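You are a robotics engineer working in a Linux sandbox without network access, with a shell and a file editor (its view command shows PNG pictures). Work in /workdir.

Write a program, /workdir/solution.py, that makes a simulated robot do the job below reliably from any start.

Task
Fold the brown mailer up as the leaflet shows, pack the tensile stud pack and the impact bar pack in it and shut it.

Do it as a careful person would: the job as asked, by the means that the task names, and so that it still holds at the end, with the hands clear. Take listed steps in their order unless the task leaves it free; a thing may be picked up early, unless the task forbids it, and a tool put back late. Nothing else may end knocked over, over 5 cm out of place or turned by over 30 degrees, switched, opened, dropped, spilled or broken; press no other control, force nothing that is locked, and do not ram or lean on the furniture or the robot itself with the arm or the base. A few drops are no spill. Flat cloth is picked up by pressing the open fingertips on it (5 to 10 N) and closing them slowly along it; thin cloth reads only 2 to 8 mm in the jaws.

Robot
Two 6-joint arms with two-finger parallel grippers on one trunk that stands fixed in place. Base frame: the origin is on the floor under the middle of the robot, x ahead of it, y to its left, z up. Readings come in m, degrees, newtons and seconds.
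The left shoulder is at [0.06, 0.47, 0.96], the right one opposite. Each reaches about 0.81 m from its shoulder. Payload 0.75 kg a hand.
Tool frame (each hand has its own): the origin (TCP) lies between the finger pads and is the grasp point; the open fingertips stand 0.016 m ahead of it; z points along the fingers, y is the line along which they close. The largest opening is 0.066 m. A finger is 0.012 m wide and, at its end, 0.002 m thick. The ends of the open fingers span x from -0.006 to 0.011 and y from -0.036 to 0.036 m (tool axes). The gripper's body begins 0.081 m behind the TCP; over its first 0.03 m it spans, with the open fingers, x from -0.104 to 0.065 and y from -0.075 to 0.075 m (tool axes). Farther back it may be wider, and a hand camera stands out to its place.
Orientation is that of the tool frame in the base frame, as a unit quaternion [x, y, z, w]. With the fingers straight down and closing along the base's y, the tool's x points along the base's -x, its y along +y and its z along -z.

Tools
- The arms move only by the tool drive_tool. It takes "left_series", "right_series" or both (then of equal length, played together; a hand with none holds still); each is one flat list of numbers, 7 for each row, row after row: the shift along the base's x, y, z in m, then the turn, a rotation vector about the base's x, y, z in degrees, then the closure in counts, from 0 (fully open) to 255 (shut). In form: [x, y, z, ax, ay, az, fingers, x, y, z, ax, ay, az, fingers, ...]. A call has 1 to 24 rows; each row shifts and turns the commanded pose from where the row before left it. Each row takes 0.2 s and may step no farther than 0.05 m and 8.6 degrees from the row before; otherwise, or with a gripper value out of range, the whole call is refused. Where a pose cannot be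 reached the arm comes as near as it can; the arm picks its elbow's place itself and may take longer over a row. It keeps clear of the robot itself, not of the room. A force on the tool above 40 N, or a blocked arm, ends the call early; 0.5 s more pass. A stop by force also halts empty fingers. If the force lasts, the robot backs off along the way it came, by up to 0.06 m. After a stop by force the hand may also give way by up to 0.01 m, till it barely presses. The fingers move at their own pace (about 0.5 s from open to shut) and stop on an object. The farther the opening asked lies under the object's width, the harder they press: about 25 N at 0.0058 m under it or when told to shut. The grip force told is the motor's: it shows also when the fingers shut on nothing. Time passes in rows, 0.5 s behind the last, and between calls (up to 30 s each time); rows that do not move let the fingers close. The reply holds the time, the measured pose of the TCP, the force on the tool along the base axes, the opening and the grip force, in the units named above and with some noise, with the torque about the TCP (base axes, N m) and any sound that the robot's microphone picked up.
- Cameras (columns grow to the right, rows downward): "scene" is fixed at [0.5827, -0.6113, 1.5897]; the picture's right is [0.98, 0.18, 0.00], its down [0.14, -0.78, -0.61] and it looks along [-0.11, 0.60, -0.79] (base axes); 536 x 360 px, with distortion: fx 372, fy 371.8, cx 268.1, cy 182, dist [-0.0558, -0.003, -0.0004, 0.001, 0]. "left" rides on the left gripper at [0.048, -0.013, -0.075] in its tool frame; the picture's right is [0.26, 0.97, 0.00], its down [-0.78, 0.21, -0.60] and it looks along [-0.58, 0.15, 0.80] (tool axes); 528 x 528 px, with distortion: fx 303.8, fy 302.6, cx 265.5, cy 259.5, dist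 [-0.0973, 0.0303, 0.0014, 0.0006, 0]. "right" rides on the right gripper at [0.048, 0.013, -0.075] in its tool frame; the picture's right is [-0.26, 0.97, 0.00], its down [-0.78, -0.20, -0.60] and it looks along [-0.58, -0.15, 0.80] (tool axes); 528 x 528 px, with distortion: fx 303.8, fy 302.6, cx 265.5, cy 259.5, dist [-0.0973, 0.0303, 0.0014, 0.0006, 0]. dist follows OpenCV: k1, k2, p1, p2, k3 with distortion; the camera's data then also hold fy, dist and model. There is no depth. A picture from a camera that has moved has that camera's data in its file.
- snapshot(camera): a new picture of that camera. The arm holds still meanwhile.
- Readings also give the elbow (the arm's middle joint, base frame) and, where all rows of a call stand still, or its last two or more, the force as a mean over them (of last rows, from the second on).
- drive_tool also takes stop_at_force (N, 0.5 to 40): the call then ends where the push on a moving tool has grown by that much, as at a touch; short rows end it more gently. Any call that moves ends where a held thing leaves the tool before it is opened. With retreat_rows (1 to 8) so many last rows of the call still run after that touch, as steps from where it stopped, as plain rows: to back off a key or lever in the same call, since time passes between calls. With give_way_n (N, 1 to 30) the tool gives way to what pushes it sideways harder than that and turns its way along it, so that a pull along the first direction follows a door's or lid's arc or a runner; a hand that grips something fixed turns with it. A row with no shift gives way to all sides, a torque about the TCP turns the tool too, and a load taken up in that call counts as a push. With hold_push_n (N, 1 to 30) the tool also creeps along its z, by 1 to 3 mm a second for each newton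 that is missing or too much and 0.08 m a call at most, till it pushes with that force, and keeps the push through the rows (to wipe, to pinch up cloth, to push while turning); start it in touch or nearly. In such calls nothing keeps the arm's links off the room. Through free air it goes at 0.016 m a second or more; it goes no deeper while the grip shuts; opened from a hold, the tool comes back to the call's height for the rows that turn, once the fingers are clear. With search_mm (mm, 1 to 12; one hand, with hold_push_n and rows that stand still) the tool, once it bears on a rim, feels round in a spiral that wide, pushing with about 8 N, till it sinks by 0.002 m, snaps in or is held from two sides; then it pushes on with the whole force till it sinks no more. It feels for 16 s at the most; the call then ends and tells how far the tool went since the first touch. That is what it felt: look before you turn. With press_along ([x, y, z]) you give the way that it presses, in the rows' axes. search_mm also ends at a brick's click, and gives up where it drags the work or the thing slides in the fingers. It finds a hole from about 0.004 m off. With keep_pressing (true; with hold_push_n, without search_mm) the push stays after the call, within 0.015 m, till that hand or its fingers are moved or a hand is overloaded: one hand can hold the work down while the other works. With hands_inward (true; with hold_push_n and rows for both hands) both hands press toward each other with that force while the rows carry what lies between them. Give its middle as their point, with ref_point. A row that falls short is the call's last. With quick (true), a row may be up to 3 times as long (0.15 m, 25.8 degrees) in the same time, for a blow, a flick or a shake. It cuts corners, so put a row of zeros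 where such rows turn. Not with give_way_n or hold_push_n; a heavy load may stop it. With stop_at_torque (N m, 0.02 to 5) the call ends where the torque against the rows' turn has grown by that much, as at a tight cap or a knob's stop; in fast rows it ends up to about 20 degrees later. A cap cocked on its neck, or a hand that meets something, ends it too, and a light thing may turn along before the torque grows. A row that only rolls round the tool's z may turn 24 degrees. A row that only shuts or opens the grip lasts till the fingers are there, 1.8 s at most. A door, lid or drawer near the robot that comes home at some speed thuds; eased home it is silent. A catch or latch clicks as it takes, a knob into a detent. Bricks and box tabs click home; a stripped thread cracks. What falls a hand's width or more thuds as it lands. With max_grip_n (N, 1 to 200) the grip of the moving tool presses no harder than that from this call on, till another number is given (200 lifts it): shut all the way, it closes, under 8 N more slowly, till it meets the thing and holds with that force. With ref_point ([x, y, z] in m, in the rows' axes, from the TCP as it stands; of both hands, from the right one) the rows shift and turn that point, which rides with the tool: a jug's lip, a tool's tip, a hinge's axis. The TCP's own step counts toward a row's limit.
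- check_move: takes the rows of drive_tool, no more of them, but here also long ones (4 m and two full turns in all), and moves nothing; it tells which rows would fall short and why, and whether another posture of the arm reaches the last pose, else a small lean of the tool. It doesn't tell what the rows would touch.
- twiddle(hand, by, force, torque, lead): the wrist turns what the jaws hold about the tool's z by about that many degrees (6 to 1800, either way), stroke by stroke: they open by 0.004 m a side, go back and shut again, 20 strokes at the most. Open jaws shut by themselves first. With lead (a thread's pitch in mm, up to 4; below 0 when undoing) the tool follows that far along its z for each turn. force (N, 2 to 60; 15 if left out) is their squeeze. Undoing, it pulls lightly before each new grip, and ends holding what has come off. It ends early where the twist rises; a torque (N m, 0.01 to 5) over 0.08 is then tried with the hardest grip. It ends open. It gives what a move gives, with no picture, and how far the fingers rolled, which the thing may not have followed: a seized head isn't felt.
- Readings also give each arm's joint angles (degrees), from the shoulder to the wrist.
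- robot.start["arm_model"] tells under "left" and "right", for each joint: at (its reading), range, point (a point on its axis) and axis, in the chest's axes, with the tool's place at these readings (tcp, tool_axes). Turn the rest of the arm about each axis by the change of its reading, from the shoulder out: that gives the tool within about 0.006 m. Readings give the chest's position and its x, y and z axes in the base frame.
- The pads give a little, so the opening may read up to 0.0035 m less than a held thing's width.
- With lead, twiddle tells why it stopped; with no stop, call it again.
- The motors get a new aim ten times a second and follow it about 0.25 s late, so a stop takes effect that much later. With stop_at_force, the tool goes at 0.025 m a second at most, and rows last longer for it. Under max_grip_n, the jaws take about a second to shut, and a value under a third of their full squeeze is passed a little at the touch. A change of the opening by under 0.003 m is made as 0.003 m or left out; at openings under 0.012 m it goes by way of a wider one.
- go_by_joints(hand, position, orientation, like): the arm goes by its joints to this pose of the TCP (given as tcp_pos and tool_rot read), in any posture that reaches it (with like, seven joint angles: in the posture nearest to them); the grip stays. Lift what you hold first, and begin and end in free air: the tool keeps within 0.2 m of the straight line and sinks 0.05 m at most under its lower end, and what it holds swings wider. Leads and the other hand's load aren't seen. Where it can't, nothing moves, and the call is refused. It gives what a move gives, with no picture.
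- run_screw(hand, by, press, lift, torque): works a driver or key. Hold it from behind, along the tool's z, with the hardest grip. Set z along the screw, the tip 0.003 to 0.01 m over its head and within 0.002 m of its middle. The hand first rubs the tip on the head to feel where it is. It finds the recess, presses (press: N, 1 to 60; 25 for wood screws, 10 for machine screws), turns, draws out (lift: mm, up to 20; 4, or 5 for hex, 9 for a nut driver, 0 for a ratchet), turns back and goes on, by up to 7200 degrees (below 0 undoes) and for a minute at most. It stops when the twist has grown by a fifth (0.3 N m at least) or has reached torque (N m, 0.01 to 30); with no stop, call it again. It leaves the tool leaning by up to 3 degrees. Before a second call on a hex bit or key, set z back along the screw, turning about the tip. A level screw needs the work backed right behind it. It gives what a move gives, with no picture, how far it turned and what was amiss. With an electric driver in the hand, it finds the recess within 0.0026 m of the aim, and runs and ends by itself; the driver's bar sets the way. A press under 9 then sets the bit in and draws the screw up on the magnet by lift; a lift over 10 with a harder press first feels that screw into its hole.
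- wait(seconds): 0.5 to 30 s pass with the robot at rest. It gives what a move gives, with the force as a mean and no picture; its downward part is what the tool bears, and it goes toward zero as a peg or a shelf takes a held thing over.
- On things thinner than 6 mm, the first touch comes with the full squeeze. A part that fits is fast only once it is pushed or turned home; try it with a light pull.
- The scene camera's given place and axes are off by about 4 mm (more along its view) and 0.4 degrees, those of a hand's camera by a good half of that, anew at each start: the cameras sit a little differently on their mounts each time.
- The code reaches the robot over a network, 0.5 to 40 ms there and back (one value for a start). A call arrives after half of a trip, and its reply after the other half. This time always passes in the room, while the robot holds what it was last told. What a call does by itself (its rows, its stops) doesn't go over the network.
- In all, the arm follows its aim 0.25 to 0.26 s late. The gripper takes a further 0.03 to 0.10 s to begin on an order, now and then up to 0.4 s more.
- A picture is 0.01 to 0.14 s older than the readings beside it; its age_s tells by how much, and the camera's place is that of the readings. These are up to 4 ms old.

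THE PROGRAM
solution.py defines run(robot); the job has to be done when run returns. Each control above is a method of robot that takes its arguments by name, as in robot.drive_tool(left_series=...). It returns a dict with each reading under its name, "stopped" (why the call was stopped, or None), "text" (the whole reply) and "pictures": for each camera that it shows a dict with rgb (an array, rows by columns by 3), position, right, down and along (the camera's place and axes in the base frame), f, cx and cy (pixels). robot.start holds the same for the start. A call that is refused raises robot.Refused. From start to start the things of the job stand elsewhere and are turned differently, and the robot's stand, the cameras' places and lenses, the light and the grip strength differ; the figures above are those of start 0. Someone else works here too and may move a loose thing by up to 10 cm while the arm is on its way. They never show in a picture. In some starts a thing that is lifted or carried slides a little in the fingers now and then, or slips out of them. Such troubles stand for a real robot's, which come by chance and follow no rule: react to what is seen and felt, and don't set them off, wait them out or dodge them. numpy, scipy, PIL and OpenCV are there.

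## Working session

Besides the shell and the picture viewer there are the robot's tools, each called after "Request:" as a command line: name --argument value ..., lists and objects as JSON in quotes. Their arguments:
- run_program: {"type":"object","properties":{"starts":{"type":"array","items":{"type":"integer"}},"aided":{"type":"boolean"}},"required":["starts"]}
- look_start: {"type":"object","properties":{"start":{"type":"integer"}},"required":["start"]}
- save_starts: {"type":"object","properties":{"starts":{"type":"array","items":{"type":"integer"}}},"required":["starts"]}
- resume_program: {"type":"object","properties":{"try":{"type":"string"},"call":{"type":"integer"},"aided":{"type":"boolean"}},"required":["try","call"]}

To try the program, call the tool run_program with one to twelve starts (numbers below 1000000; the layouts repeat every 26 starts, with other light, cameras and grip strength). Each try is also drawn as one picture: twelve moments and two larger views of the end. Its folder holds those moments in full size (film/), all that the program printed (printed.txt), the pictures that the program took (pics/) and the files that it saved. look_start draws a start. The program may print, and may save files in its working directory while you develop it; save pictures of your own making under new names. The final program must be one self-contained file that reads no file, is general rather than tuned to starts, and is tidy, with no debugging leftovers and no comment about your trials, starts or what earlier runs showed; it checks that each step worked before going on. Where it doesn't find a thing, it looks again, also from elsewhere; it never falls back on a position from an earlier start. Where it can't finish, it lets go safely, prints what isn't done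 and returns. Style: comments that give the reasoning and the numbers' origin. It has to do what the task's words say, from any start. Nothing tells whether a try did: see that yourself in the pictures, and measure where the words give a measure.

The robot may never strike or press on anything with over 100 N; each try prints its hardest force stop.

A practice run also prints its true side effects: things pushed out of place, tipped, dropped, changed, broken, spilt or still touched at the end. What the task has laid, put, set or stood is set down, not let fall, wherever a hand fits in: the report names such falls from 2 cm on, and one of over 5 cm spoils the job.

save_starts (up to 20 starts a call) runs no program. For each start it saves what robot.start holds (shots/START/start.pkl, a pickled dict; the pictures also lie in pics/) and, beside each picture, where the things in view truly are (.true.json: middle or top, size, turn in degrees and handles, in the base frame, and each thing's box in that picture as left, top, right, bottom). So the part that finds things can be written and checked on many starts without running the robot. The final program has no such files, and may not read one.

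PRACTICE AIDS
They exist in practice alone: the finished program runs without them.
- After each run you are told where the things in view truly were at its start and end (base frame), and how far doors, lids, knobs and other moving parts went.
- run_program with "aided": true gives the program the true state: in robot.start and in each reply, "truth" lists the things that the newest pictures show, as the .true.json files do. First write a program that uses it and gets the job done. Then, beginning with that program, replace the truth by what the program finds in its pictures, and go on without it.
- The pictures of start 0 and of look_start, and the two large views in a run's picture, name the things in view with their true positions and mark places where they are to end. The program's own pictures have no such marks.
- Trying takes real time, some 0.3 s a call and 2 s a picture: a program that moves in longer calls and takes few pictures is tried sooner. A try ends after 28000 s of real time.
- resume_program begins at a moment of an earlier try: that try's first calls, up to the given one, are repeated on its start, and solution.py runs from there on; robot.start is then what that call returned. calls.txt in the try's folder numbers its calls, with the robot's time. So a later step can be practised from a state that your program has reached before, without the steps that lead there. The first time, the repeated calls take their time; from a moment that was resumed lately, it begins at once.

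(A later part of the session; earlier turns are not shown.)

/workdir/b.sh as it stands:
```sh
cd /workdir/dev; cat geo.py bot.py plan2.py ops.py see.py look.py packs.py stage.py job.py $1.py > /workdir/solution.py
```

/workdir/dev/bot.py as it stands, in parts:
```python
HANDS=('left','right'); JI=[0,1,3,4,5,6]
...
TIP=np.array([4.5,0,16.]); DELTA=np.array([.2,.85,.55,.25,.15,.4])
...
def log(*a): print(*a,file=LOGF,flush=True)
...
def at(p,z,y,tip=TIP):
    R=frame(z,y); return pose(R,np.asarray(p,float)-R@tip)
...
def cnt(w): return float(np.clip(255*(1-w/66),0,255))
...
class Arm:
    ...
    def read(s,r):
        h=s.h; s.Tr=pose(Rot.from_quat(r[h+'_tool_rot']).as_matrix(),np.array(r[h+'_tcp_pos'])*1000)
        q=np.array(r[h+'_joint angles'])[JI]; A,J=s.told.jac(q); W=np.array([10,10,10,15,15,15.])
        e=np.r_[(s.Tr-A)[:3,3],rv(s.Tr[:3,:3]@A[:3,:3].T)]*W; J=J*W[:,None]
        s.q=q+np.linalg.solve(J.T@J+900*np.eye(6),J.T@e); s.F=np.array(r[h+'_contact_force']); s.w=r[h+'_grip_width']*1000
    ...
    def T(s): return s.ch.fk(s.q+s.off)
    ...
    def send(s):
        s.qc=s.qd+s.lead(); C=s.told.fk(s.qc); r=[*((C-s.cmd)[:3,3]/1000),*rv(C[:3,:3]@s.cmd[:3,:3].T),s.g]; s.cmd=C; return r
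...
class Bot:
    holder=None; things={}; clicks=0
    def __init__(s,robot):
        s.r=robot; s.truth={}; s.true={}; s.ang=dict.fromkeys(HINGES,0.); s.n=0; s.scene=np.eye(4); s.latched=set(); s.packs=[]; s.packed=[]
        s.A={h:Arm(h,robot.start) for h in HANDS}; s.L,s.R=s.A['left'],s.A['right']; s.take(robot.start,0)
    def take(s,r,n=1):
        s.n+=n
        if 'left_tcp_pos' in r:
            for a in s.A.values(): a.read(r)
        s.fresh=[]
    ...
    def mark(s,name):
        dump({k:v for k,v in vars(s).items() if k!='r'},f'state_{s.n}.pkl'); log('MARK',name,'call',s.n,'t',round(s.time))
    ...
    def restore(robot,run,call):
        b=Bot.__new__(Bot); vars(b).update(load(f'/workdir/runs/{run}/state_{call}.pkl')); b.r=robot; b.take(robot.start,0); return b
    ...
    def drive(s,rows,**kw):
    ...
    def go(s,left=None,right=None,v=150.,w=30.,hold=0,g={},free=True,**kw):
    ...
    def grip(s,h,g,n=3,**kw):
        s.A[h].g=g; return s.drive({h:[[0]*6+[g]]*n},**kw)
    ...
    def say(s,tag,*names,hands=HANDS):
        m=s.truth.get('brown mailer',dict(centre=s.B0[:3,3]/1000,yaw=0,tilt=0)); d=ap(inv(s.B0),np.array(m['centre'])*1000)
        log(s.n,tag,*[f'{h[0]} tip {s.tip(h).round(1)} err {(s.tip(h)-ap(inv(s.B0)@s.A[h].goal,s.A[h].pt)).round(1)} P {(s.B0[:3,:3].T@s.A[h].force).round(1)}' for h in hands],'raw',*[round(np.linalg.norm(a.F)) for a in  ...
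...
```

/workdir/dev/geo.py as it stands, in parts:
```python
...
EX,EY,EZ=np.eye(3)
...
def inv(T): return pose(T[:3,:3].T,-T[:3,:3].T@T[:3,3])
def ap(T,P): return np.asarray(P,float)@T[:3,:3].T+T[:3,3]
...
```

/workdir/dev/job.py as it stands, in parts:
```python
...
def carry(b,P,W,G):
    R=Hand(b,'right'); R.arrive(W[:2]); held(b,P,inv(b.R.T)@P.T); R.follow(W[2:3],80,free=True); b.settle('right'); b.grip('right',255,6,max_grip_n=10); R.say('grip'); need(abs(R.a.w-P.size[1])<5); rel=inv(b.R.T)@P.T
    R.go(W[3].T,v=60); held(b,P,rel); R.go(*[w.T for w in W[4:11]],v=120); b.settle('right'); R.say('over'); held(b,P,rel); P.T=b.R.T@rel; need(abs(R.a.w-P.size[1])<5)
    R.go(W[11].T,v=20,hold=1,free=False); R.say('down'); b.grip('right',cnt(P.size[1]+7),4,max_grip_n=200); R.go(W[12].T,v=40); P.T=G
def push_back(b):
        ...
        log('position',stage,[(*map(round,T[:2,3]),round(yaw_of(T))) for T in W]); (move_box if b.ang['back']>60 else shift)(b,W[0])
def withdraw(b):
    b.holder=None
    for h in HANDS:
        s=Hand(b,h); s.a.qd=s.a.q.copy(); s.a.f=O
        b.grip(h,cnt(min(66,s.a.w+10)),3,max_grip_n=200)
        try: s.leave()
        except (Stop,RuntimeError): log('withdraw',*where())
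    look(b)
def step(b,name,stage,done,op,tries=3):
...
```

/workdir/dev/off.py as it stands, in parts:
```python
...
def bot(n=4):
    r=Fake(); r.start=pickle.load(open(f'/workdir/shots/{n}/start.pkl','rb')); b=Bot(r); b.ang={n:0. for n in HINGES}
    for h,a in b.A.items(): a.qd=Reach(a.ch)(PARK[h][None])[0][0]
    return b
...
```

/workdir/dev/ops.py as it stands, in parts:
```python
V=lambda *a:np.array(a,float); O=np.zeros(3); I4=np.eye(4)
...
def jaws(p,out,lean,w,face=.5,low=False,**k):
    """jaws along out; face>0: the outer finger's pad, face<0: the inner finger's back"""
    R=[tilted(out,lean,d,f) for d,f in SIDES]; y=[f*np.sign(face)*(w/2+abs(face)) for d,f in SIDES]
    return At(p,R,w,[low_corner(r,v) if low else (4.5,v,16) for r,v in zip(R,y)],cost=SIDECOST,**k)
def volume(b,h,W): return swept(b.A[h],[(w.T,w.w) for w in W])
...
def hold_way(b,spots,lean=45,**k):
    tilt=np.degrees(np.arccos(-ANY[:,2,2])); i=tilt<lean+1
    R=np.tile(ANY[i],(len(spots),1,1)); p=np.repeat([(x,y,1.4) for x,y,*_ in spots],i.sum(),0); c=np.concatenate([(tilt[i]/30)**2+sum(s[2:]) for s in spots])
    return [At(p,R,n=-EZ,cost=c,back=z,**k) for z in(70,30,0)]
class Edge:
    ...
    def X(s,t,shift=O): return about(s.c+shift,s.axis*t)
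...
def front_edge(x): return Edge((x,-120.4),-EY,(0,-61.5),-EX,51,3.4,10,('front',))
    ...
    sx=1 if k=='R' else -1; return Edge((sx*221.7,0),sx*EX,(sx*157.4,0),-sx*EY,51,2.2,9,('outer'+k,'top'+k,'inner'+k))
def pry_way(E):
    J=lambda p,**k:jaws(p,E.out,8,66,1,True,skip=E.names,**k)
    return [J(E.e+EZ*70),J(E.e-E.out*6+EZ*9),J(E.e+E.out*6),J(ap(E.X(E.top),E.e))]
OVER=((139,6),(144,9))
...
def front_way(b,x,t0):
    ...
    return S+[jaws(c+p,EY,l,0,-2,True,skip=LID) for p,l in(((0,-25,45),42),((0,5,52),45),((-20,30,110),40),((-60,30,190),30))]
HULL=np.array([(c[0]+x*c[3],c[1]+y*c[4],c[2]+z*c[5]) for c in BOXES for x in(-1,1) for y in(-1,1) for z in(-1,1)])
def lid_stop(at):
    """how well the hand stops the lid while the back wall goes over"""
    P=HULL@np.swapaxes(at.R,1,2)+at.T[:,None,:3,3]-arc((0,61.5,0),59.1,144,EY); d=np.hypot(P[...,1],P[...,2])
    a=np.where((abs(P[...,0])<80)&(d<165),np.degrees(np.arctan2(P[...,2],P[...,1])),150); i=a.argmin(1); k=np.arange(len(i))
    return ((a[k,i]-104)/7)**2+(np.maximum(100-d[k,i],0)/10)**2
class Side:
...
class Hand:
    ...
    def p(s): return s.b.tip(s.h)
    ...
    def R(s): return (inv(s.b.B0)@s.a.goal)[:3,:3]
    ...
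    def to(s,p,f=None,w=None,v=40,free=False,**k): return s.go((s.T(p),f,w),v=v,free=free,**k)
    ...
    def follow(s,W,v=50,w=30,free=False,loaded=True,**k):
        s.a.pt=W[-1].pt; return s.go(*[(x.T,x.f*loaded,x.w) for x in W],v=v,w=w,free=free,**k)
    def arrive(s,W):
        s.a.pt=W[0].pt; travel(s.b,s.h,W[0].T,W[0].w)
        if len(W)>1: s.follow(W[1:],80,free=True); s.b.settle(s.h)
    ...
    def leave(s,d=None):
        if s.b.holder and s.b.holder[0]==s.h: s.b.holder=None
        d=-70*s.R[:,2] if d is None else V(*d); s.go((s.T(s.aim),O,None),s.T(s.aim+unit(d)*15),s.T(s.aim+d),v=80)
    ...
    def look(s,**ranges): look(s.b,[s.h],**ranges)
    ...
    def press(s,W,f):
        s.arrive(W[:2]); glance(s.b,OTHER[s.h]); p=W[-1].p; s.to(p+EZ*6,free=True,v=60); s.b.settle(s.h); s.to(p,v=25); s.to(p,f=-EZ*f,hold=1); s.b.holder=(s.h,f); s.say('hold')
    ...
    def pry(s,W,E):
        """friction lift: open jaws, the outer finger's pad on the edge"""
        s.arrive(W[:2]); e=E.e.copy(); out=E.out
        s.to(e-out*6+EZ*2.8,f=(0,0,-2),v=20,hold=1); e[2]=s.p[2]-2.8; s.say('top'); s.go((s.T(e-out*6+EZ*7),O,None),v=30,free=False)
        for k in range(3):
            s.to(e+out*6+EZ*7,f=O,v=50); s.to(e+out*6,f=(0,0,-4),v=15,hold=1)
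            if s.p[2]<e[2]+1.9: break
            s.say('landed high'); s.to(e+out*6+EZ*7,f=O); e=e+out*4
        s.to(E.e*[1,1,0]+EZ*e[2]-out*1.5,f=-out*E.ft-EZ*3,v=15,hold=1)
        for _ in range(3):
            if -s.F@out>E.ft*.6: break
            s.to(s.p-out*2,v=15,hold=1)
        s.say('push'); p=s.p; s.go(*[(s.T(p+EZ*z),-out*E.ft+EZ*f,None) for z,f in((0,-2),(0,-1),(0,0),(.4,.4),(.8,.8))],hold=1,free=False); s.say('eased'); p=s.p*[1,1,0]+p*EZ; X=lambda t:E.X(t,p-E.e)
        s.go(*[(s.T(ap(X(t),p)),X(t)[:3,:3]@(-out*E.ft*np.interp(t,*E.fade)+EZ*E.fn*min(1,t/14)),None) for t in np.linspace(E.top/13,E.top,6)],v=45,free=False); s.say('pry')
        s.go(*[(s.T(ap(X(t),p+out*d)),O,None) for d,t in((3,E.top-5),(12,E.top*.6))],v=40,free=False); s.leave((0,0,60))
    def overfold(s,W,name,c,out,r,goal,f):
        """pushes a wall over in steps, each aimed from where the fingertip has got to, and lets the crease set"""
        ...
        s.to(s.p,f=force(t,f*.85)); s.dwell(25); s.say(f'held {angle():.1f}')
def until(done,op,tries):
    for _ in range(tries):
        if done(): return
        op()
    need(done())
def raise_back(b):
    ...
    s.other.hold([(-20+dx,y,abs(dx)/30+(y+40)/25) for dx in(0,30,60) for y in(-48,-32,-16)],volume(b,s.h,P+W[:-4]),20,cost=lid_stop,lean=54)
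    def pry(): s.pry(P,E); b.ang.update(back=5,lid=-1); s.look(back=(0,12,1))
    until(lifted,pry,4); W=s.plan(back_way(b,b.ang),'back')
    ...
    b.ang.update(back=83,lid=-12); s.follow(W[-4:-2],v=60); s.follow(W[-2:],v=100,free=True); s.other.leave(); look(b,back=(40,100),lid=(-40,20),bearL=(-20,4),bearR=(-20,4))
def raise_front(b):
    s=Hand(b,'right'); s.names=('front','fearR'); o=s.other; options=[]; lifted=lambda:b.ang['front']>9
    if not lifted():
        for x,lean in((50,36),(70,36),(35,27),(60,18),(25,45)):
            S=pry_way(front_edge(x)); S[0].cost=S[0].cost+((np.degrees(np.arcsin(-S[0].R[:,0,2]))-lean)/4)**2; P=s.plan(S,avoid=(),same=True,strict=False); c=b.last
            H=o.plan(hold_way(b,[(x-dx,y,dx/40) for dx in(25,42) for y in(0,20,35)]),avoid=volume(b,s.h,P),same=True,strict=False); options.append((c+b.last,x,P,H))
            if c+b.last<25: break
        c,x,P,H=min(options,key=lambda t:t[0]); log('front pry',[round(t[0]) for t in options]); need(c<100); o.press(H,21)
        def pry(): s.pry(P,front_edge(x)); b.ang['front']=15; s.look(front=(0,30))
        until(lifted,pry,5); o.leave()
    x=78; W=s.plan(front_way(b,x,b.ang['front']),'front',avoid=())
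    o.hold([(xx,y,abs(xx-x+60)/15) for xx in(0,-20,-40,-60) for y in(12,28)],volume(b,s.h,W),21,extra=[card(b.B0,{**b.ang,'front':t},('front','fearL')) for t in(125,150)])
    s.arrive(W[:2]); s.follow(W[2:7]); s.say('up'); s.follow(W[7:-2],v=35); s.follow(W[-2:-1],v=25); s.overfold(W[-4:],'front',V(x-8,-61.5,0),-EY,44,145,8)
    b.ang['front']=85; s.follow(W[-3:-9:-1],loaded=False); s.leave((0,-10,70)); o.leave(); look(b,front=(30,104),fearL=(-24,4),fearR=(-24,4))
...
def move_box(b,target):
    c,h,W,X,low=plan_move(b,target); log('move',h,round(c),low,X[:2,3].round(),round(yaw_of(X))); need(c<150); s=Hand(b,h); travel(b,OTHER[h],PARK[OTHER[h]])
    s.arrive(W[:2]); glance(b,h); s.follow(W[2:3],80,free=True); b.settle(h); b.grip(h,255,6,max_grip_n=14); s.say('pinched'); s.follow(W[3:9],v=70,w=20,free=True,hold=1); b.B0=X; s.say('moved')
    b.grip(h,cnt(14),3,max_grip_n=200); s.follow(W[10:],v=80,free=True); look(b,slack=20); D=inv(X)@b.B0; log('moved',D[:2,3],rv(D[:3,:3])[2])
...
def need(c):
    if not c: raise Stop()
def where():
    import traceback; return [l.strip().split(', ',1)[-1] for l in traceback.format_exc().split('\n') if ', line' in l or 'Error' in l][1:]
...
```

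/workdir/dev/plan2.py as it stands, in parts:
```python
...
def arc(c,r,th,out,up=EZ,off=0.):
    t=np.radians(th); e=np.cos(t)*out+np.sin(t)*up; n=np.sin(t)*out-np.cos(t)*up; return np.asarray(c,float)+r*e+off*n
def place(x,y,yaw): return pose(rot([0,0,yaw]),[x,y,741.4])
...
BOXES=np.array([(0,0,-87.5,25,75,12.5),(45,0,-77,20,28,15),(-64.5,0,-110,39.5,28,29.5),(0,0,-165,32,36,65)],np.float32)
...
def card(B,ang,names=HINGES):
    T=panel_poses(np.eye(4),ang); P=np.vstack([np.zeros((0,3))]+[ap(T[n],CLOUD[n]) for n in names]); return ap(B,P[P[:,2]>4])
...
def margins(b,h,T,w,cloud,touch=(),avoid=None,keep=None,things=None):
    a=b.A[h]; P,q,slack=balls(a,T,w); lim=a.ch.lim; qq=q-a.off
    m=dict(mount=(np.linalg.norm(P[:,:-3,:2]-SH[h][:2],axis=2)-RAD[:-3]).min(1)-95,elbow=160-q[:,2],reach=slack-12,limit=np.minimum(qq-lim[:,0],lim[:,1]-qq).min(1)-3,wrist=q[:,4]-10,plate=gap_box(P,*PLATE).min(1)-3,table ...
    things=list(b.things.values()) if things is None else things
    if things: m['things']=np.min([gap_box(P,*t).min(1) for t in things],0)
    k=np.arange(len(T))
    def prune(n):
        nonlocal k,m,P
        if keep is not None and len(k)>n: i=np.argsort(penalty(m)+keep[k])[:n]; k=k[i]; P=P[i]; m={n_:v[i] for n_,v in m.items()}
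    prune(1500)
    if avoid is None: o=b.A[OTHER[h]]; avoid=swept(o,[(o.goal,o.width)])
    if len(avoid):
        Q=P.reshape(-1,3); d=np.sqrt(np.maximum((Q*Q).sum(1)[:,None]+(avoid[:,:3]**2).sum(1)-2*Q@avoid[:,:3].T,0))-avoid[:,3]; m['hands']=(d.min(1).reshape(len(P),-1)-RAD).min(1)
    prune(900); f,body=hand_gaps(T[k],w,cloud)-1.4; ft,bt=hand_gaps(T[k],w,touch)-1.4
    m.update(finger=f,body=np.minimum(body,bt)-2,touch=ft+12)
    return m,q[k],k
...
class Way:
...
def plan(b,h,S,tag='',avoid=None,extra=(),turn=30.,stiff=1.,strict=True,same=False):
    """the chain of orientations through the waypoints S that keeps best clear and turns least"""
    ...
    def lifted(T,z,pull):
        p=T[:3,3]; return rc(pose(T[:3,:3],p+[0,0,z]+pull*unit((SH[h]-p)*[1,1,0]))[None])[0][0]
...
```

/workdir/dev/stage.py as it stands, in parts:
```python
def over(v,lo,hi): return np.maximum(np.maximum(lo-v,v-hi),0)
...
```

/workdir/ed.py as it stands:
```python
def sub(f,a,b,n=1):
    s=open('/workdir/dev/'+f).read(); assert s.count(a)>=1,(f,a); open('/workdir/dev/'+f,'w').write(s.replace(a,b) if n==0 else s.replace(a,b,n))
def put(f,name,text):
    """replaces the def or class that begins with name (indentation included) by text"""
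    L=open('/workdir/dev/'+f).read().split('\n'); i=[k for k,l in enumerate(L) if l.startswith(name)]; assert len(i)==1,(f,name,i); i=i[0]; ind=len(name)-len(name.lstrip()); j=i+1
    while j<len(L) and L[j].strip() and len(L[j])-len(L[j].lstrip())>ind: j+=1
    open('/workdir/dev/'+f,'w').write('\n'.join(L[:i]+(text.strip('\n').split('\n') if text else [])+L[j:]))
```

```bash
cd /workdir; python3 - <<'E'
exec(open('/workdir/ed.py').read())
sub('plan2.py',".min(1)-95,",".min(1)-80,")
put('ops.py','def pry_way(','''def pry_way(E):
    J=lambda p,**k:jaws(p,E.out,8,66,1,True,skip=E.names,**k)
    return [J(E.e+E.out*9+EZ*70),J(E.e+E.out*9+EZ*9),J(E.e+E.out*9),J(ap(E.X(E.top),E.e))]''')
sub('ops.py',"""        s.arrive(W[:2]); e=E.e.copy(); out=E.out
        s.to(e-out*6+EZ*2.8,f=(0,0,-2),v=20,hold=1); e[2]=s.p[2]-2.8; s.say('top'); s.go((s.T(e-out*6+EZ*7),O,None),v=30,free=False)
        for k in range(3):
            s.to(e+out*6+EZ*7,f=O,v=50); s.to(e+out*6,f=(0,0,-4),v=15,hold=1)
            if s.p[2]<e[2]+1.9: break
            s.say('landed high'); s.to(e+out*6+EZ*7,f=O); e=e+out*4
        s.to(E.e*[1,1,0]+EZ*e[2]-out*1.5,f=-out*E.ft-EZ*3,v=15,hold=1)
""","""        s.arrive(W[:2]); out=E.out; s.to(E.e+out*9-EZ,f=-EZ*4,v=15,hold=1); s.say('landed')
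        s.to(E.e*[1,1,0]+EZ*s.p[2]-out*1.5,f=-out*E.ft-EZ*3,v=15,hold=1)
""")
sub('ops.py',"HULL=np.array([(c[0]+x*c[3],c[1]+y*c[4],c[2]+z*c[5]) for c in BOXES for x in(-1,1) for y in(-1,1) for z in(-1,1)])",
"HULL=np.array([c[:3]+c[3:]*u for c in BOXES for u in np.ndindex(5,5,5) for u in[np.array(u)/2-1] if (abs(u)==1).sum()>1],np.float32)")
put('ops.py','def lid_stop(','''def lid_stop(at):
    """how well the hand stops the lid while the back wall goes over"""
    P=HULL@np.swapaxes(at.R,1,2).astype(np.float32)+(at.T[:,None,:3,3]-arc((0,61.5,0),59.1,144,EY)).astype(np.float32); d=np.hypot(P[...,1],P[...,2]); a=np.degrees(np.arctan2(P[...,2],P[...,1])); x=abs(P[...,0])
    wide=np.where((x<np.where(d<120,145,92))&(d<185),a,150).min(1); a=np.where((x<80)&(d<165),a,150); i=a.argmin(1); k=np.arange(len(i)); a=a[k,i]
    return ((a-104)/5)**2+(over(d[k,i],100,999)/10)**2+(over(a-wide,0,3)/2)**2''')
put('ops.py','def raise_front(','''def front_plans(b,ways,ys,same,extra=()):
    """the best of these ways for the right hand, together with a holder as nearly in line with it as there is room"""
    options=[]
    for x,S in ways:
        W=plan(b,'right',S,avoid=(),same=same,strict=False); c=b.last
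        if options and c>min(o[0] for o in options): continue
        H=plan(b,'left',hold_way(b,[(x-dx,y,(dx/35)**2) for dx in(25,42,60,80) for y in ys]),avoid=volume(b,'right',W),same=True,strict=False,extra=extra); options.append((c+b.last,x,W,H))
    return min(options,key=lambda o:o[0])
def leaning(S,lean): S[0].cost=S[0].cost+((np.degrees(np.arcsin(-S[0].R[:,0,2]))-lean)/8)**2; return S
def front_pry(b): return front_plans(b,[(x,leaning(pry_way(front_edge(x)),30)) for x in(80,55,30)],(0,20,35),True)
def front_sweep(b,t0): return front_plans(b,[(x,front_way(b,x,t0)) for x in(78,55,32)],(12,28),False,[card(b.B0,{**b.ang,'front':t},('front','fearL')) for t in(125,150)])
def raise_front(b):
    s=Hand(b,'right'); s.names=('front','fearR'); o=s.other; lifted=lambda:b.ang['front']>9
    if not lifted():
        c,x,P,H=front_pry(b); log('front pry',round(c),x,H[-1].p.round(),'mat y',ap(inv(b.mat)@b.B0,[x,-120,0])[1].round()); need(c<100); o.press(H,20)
        def pry(): s.pry(P,front_edge(x)); b.ang['front']=15; s.look(front=(0,30))
        until(lifted,pry,5); o.leave()
    c,x,W,H=front_sweep(b,b.ang['front']); log('front sweep',round(c),x,H[-1].p.round()); need(c<150); o.press(H,22)
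    s.arrive(W[:2]); s.follow(W[2:7]); s.say('up'); s.follow(W[7:-2],v=35); s.follow(W[-2:-1],v=25); s.overfold(W[-4:],'front',V(x-8,-61.5,0),-EY,44,145,8)
    b.ang['front']=85; s.follow(W[-3:-9:-1],loaded=False); s.leave((0,-10,70)); o.leave(); look(b,front=(30,104),fearL=(-24,4),fearR=(-24,4))''')
sub('ops.py',"s.look(back=(0,12,1))","s.look(back=(0,12,1),lid=(-4,12,1))")
put('job.py','def withdraw(','''def withdraw(b):
    b.holder=None
    for h in HANDS:
        s=Hand(b,h); s.a.qd=s.a.q.copy(); s.a.f=O; b.drive({h:[s.a.send()]})
        if s.a.pinching: release(b,h,min(66,s.a.w+12))
        try: s.leave()
        except (Stop,RuntimeError): log('withdraw',*where())
    look(b,**{n:(b.ang[n]-40,b.ang[n]+40,3) for n in b.busy})''')
sub('bot.py',"    pt=TIP\n","    pt=TIP; pinching=False\n")
sub('bot.py',"holder=None; things={}; clicks=0","holder=None; things={}; clicks=0; busy=()")
sub('ops.py',"def until(",'''def pinch(b,h,force=14): b.grip(h,255,6,max_grip_n=force); b.A[h].pinching=True
def release(b,h,w=14): b.grip(h,cnt(w),3,max_grip_n=200); b.A[h].pinching=False
def until(''')
for f in('ops.py','job.py'):
    import re; s=open('dev/'+f).read()
    s=re.sub(r"b\.grip\((h|s\.h|'left'|'right'),255,6,max_grip_n=14\)",r"pinch(b,\1)",s); s=re.sub(r"b\.grip\((h|s\.h|'left'|'right'),cnt\(14\),3,max_grip_n=200\)",r"release(b,\1)",s); open('dev/'+f,'w').write(s)
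sub('job.py',"b.grip('right',255,6,max_grip_n=10)","pinch(b,'right',10)"); sub('job.py',"b.grip('right',cnt(P.size[1]+7),4,max_grip_n=200)","release(b,'right',P.size[1]+7)")
E
grep -n "def pinch(" dev/ops.py; cat > /tmp/m1.py <<'E'
exec(open('/workdir/dev/off.py').read())
import itertools
b=bot(4); Z={n:0. for n in HINGES}; b.ang={**Z,'back':83,'lid':-15}
for x,y,yaw in itertools.product(*eval(sys.argv[1])):
    b.B0=place(x,y,yaw); t=time.time(); c,px,P,H=front_pry(b); c2,sx,W,H2=front_sweep(b,15); print(x,y,yaw,'pry',round(c),px,H[-1].p[:2].round(),'sweep',round(c2),sx,H2[-1].p[:2].round(),'%.0fs'%(time.time()-t),flush=True)
E
export OMP_NUM_THREADS=1; python3 /tmp/m1.py '((320,350),(40,110),(-46,-58,-72))' > /tmp/a.txt & python3 /tmp/m1.py '((380,),(10,55,110,170),(-58,-72,-86))' > /tmp/b.txt; wait; paste /tmp/a.txt /tmp/b.txt
```

```text
180:def pinch(b,h,force=14): b.grip(h,255,6,max_grip_n=force); b.A[h].pinching=True
320 40 -46 pry 13 80 [38.  0.] sweep 18 55 [-5. 28.] 7s	380 10 -58 pry 12 80 [55.  0.] sweep 23 55 [-5. 28.] 6s
320 40 -58 pry 14 80 [38.  0.] sweep 19 55 [-5. 28.] 7s	380 10 -72 pry 17 80 [20.  0.] sweep 52 32 [-48.  28.] 7s
320 40 -72 pry 34 80 [38.  0.] sweep 120 78 [-2. 28.] 3s	380 10 -86 pry 26 80 [20.  0.] sweep 67 32 [-48.  28.] 8s
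320 110 -46 pry 13 80 [38.  0.] sweep 19 55 [-5. 28.] 9s	380 55 -58 pry 13 55 [13. 20.] sweep 22 55 [-5. 28.] 7s
320 110 -58 pry 14 80 [55. 20.] sweep 23 55 [-5. 28.] 9s	380 55 -72 pry 21 30 [-30.  35.] sweep 57 55 [-25.  28.] 8s
320 110 -72 pry 38 80 [38.  0.] sweep 100 78 [-2. 28.] 3s	380 55 -86 pry 22 30 [-30.   0.] sweep 59 32 [-48.  28.] 8s
350 40 -46 pry 12 80 [55.  0.] sweep 18 55 [-5. 28.] 7s	380 110 -58 pry 13 80 [38.  0.] sweep 22 55 [-5. 28.] 8s
350 40 -58 pry 13 80 [38. 20.] sweep 19 55 [-5. 28.] 7s	380 110 -72 pry 16 30 [-12.   0.] sweep 52 55 [-25.  12.] 9s
350 40 -72 pry 17 55 [13.  0.] sweep 37 55 [-5. 28.] 8s	380 110 -86 pry 19 30 [5. 0.] sweep 45 55 [-25.  28.] 9s
350 110 -46 pry 12 80 [55.  0.] sweep 24 32 [-28.  28.] 9s	380 170 -58 pry 13 55 [30.  0.] sweep 50 78 [-2. 28.] 6s
350 110 -58 pry 14 80 [38. 20.] sweep 22 55 [-5. 28.] 8s	380 170 -72 pry 14 30 [5. 0.] sweep 32 55 [-25.  28.] 10s
350 110 -72 pry 17 55 [13. 20.] sweep 47 55 [-25.  28.] 10s	380 170 -86 pry 15 55 [30.  0.] sweep 38 32 [-28.  28.] 9s
```

```bash
cd /workdir; export OMP_NUM_THREADS=1; (python3 /tmp/m1.py '((270,295),(70,140,200),(-22,-34,-46))' > /tmp/a.txt &  python3 /tmp/m1.py '((320,350),(70,140,200),(-22,-34,-46))' > /tmp/b.txt &) ; cat > dev/e53.py <<'E'
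def main(robot):
    b=Bot.restore(robot,'082_start7',148)
    for X in((295,125,-50),(385,55,-86)): move_box(b,place(*X))
    b.mark('posed'); raise_front(b)
E
sh b.sh e53; cat > lg.sh <<'E'
# sh lg.sh [dir] : compact log
d=${1:-$(ls -d /workdir/runs/* | tail -1)}; sed 's/ raw [0-9]* [0-9]*//; s/  */ /g; s/\[ /[/g; s/\. / /g; s/\.\]/]/g; s/ w=[0-9]* [lr] tip//' $d/log.txt | cut -c1-${2:-150}
E
```

```text
(no output)
```

Request:
resume_program --try "082_start7" --call 148 --aided true

```text
start 7: the program ran to its end; ended at 483 s after 119 calls; force stops 0; side effects: sp mailer is still touched; picture: runs/085_start7/film.png
truly, at the start (base frame, m): brown mailer middle [0.298, 0.138, 0.741], turned -23.0 degrees; tensile stud pack middle [0.596, -0.137, 0.756], turned -166.0 degrees; brown mailer inside top [0.299, 0.142, 0.743], turned -23.0 degrees; impact bar pack middle [0.573, -0.044, 0.756], turned -166.0 degrees; brown mailer right front ear middle [0.375, 0.008, 0.741], turned to -0.0 degrees (shut 90.0, open 0.0); brown mailer front wall middle [0.262, 0.054, 0.741], turned to 0.0 degrees (shut 90.0, open 0.0); brown mailer back wall middle [0.333, 0.222, 0.741], turned to -0.0 degrees (shut 90.0, open 0.0); brown mailer right outer wall middle [0.416, 0.088, 0.741], turned to 0.0 degrees (shut 90.0, open 0.0); brown mailer right wall top middle [0.446, 0.075, 0.741], turned to 0.0 degrees (shut 90.0, open 0.0); brown mailer right inner wall middle [0.476, 0.063, 0.741], turned to 0.0 degrees (shut 90.0, open 0.0); brown mailer right back ear middle [0.445, 0.173, 0.741], turned to 0.0 degrees (shut 90.0, open 0.0); brown mailer left back ear middle [0.22, 0.268, 0.741], turned to 0.0 degrees (shut 90.0, open 0.0); brown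 mailer left outer wall middle [0.18, 0.188, 0.741], turned to 0.0 degrees (shut 90.0, open 0.0); brown mailer lid middle [0.368, 0.304, 0.741], turned to -0.0 degrees (shut 90.0, open 0.0); dispatch board middle [0.584, -0.09, 0.744], turned -166.0 degrees; brown mailer left wall top middle [0.15, 0.201, 0.741], turned to 0.0 degrees (shut 90.0, open 0.0)
truly, at the end (base frame, m): brown mailer middle [0.401, 0.061, 0.741], turned -74.0 degrees; tensile stud pack middle [0.597, -0.137, 0.756], turned -166.0 degrees; brown mailer inside top [0.405, 0.063, 0.743], turned -74.0 degrees; impact bar pack middle [0.575, -0.043, 0.756], turned -166.0 degrees; brown mailer front wall middle [0.314, 0.037, 0.742], turned to 1.5 degrees (shut 90.0, open 0.0); brown mailer back wall middle [0.465, 0.08, 0.771], turned to 79.6 degrees (shut 90.0, open 0.0); brown mailer left outer wall middle [0.366, 0.185, 0.742], turned to 0.1 degrees (shut 90.0, open 0.0); brown mailer left front ear middle [0.281, 0.155, 0.742], turned to 0.0 degrees (shut 90.0, open 0.0); brown mailer left back ear middle [0.437, 0.198, 0.768], turned to -10.9 degrees (shut 90.0, open 0.0); brown mailer left wall top middle [0.357, 0.216, 0.742], turned to -0.0 degrees (shut 90.0, open 0.0); brown mailer lid middle [0.493, 0.087, 0.855], turned to -12.6 degrees (shut 90.0, open 0.0); brown mailer left inner wall middle [0.348, 0.247, 0.742], turned to -0.0 degrees (shut 90.0, open 0.0); brown mailer left lid wing middle [0.464, 0.192, 0.856], turned to -0.8 degrees (shut 90.0, open 0.0); brown mailer right outer wall middle [0.436, -0.062, 0.742], turned to 0.1 degrees (shut 90.0, open 0.0); brown mailer right front ear middle [0.348, -0.081, 0.742], turned to 0.3 degrees (shut 90.0, open 0.0); brown mailer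 right back ear middle [0.498, -0.038, 0.769], turned to 0.4 degrees (shut 90.0, open 0.0)
truly, parts that move: brown mailer right front ear turns from 90 (shut) to 0 (open) degrees: -0 at the start, -0 to 0.3 on the way, 0.3 at the end; brown mailer front wall turns from 90 (shut) to 0 (open) degrees: 0 at the start, 0 to 1.5 on the way, 1.5 at the end; brown mailer back wall turns from 90 (shut) to 0 (open) degrees: -0 at the start, -0 to 145.3 on the way, 79.6 at the end; brown mailer right outer wall turns from 90 (shut) to 0 (open) degrees: 0 at the start, 0 to 0.4 on the way, 0.1 at the end; brown mailer right wall top turns from 90 (shut) to 0 (open) degrees: 0 at the start, 0 to 0 on the way, -0 at the end; brown mailer right inner wall turns from 90 (shut) to 0 (open) degrees: 0 at the start, 0 to 0 on the way, -0 at the end; brown mailer right back ear turns from 90 (shut) to 0 (open) degrees: 0 at the start, -24.6 to 1.1 on the way, 0.4 at the end; brown mailer left back ear turns from 90 (shut) to 0 (open) degrees: 0 at the start, -24.6 to 0 on the way, -10.9 at the end
```

```bash
cd /workdir; sh lg.sh | grep -vE 'glance|pinched|moved'; paste /tmp/a.txt /tmp/b.txt | sed 's/\. / /g;s/\.\]/]/g;s/  */ /g'
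```

```text
move left 31 {'body': 10} [295 125] -50
167 look 0.85 620 err [-0.1 -0.5] 0.4 {}
move left 14 {'mount': 1} [385 55] -86
travel left {'mount': 1}
185 look 0.91 802 err [0.3 0.5] 0.3 {}
MARK posed call 185 t 341
front pry 20 30 [-30 0 3] mat y -206.0
195 hold [-28.5 -0.5 2.9] err [1.5 -0.5 0 ] P [1.9 1.7 -23.4] box [-0 0 -0] -86.0 0
201 landed [32.3 -131.4 -0.6] err [2.3 -2 1.8] P [-6 3.1 -11.4] box [-0 0 -0] -86.0 0 front=1.2 fearR=0.3
202 push [31.9 -120.1 -0.4] err [1.9 -1.2 0.3] P [-0.9 10.7 0 ] box [-0 0 -0] -86.0 0 front=1.1 fearR=0.3
203 eased [34.6 -116.5 -0.4] err [2.7 3.5 -0.9] P [0.4 8.7 5.4] box [0 3 -0] -84.0 0 front=1.2 fearR=0.3
204 pry [45.8 -74.5 44.6] err [11.2 20.2 -0.8] P [-0.4 0.1 -0.9] box [-1 8 -0] -81.0 0 front=0.1 fearR=0.3
210 look 0.86 457 err [-1.6 1.1] 0.1 {'front': (0, 0)}
213 landed [32.6 -129.8 -0.5] err [2.6 -0.4 1.9] P [-6.4 3.6 -12.6] box [2 -0 -0] -81.0 0 front=0.1 fearR=0.3
214 push [31.9 -120.9 -0.5] err [1.9 -2 0 ] P [-3.3 12.5 -4.2] box [1 0 -0] -81.0 0 front=0.0 fearR=0.3
215 eased [32.5 -120.2 0.3] err [0.6 0.7 0 ] P [2 8.6 7.2] box [1 0 -0] -80.0 0 front=0.6 fearR=0.3
216 pry [44 -77.7 46.6] err [11.4 20.7 1.3] P [-0.3 -0.3 -0.7] box [0 4 -0] -77.0 0 front=0.4 fearR=0.3
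222 look 0.91 401 err [-1.4 0.5] -0.4 {'front': (0, -1)}
228 landed [31 -129.7 -0.4] err [1 -0.3 2 ] P [-2.3 1.7 -4.8] box [1 -0 -0] -77.0 0 front=0.4 fearR=0.3
229 push [32.2 -120.6 -0.6] err [2.2 -1.7 -0.2] P [-1.9 11.6 -0.8] box [1 -0 -0] -77.0 0 front=0.3 fearR=0.3
230 eased [33.4 -118.7 -0.3] err [1.2 1.9 -0.4] P [2.5 7.8 9.4] box [1 2 -0] -77.0 0 front=0.6 fearR=0.3
231 pry [48.3 -77 44.6] err [14.8 19.9 -0.6] P [-1.7 0.3 -1.5] box [1 5 -0] -75.0 0 front=0.1 fearR=0.3
237 look 0.75 316 err [-1.4 0.1] 0.3 {'front': (0, -1), 'bearR': (1, -11)}
243 landed [30.5 -127.9 -0.4] err [0.5 1.5 2 ] P [-2.4 1.2 -9.4] box [1 -0 -0] -75.0 0 front=0.1 fearR=0.3
244 push [31.4 -120.8 -0.7] err [1.4 -1.9 -0.2] P [-3.3 13 -3.9] box [1 -0 -0] -75.0 0 front=0.0 fearR=0.3
245 eased [31.5 -120.8 -0.4] err [0.1 -0 -0.5] P [0.8 9.4 4.9] box [1 -0 -0] -75.0 0 front=0.1 fearR=0.3
246 pry [46.7 -79 44.1] err [15.2 19.9 -1 ] P [-0.6 -1.1 -1.3] box [1 -0 -0] -74.0 0 front=0.1 fearR=0.3
252 look 0.79 333 err [-1.3 0.3] -0.5 {'front': (0, -1)}
258 landed [32.1 -130.8 -0.5] err [2.1 -1.4 1.9] P [-3.8 3 -8.3] box [1 -0 -0] -74.0 0 front=0.1 fearR=0.3
259 push [31.9 -120.8 -0.6] err [1.9 -1.9 -0.1] P [-0.7 10.9 1.9] box [1 -0 -0] -74.0 0 front=0.0 fearR=0.3
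260 eased [32 -120.6 -0.5] err [0.1 0.2 -0.7] P [1.6 8.9 8 ] box [1 -0 -0] -74.0 0 front=0.1 fearR=0.3
261 pry [47.4 -78.3 44.7] err [15.4 20.4 -0.5] P [0.2 -2.2 -0.3] box [1 -0 -0] -74.0 0 front=1.5 fearR=0.3
267 look 0.80 334 err [-1.4 0.3] -0.3 {'front': (2, -1)}
STOPPED line 1078, in main line 578, in raise_front line 553, in until line 654, in need
270 70 -22 pry 20 80 [55 0] sweep 39 55 [13 12] 9s	320 70 -22 pry 13 80 [38 0] sweep 40 55 [-25 28] 9s
270 70 -34 pry 20 80 [55 0] sweep 36 55 [-5 28] 8s	320 70 -34 pry 13 80 [38 0] sweep 21 55 [13 28] 8s
270 70 -46 pry 20 80 [55 0] sweep 34 55 [-5 28] 7s	320 70 -46 pry 13 80 [38 0] sweep 18 55 [-5 28] 7s
270 140 -22 pry 42 55 [30 35] sweep 334 78 [-2 12] 10s	320 140 -22 pry 37 80 [20 0] sweep 358 32 [-48 28] 12s
270 140 -34 pry 21 80 [55 0] sweep 56 32 [-48 12] 9s	320 140 -34 pry 14 80 [55 0] sweep 71 55 [-25 28] 10s
270 140 -46 pry 21 80 [38 20] sweep 34 55 [-5 28] 8s	320 140 -46 pry 14 80 [38 0] sweep 32 78 [-2 28] 10s
270 200 -22 pry 320 80 [ 0 35] sweep 1379 55 [-25 28] 11s	320 200 -22 pry 589 55 [-5 20] sweep 2140 55 [-5 12] 13s
270 200 -34 pry 32 80 [38 20] sweep 822 55 [-25 12] 11s	320 200 -34 pry 285 80 [55 0] sweep 1279 78 [-2 28] 7s
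270 200 -46 pry 23 80 [38 20] sweep 50 55 [-5 28] 9s	320 200 -46 pry 16 80 [55 20] sweep 526 78 [-2 28] 6s
295 70 -22 pry 15 80 [55 0] sweep 39 55 [-25 28] 8s	350 70 -22 pry 13 55 [30 0] sweep 48 55 [-25 28] 8s
295 70 -34 pry 16 80 [38 0] sweep 30 55 [-5 28] 8s	350 70 -34 pry 12 80 [55 0] sweep 22 55 [-5 28] 8s
295 70 -46 pry 16 80 [38 0] sweep 24 55 [13 28] 8s	350 70 -46 pry 12 80 [55 0] sweep 18 55 [-5 28] 8s
295 140 -22 pry 30 80 [20 0] sweep 303 78 [18 28] 12s	350 140 -22 pry 45 55 [-5 0] sweep 789 55 [-25 28] 14s
295 140 -34 pry 17 80 [38 0] sweep 63 32 [-48 28] 10s	350 140 -34 pry 21 80 [38 0] sweep 411 32 [-48 28] 12s
295 140 -46 pry 17 80 [38 35] sweep 24 55 [13 28] 9s	350 140 -46 pry 12 80 [55 0] sweep 36 78 [-2 28] 9s
295 200 -22 pry 349 80 [ 0 35] sweep 1778 32 [-48 28] 12s	350 200 -22 pry 1084 30 [-50 20] sweep 2406 32 [-48 28] 14s
295 200 -34 pry 149 80 [38 0] sweep 1078 78 [36 28] 11s	350 200 -34 pry 545 80 [38 0] sweep 1894 55 [-25 28] 7s
295 200 -46 pry 17 80 [38 35] sweep 64 78 [18 28] 7s	350 200 -46 pry 29 80 [55 0] sweep 1077 78 [-2 28] 6s
```

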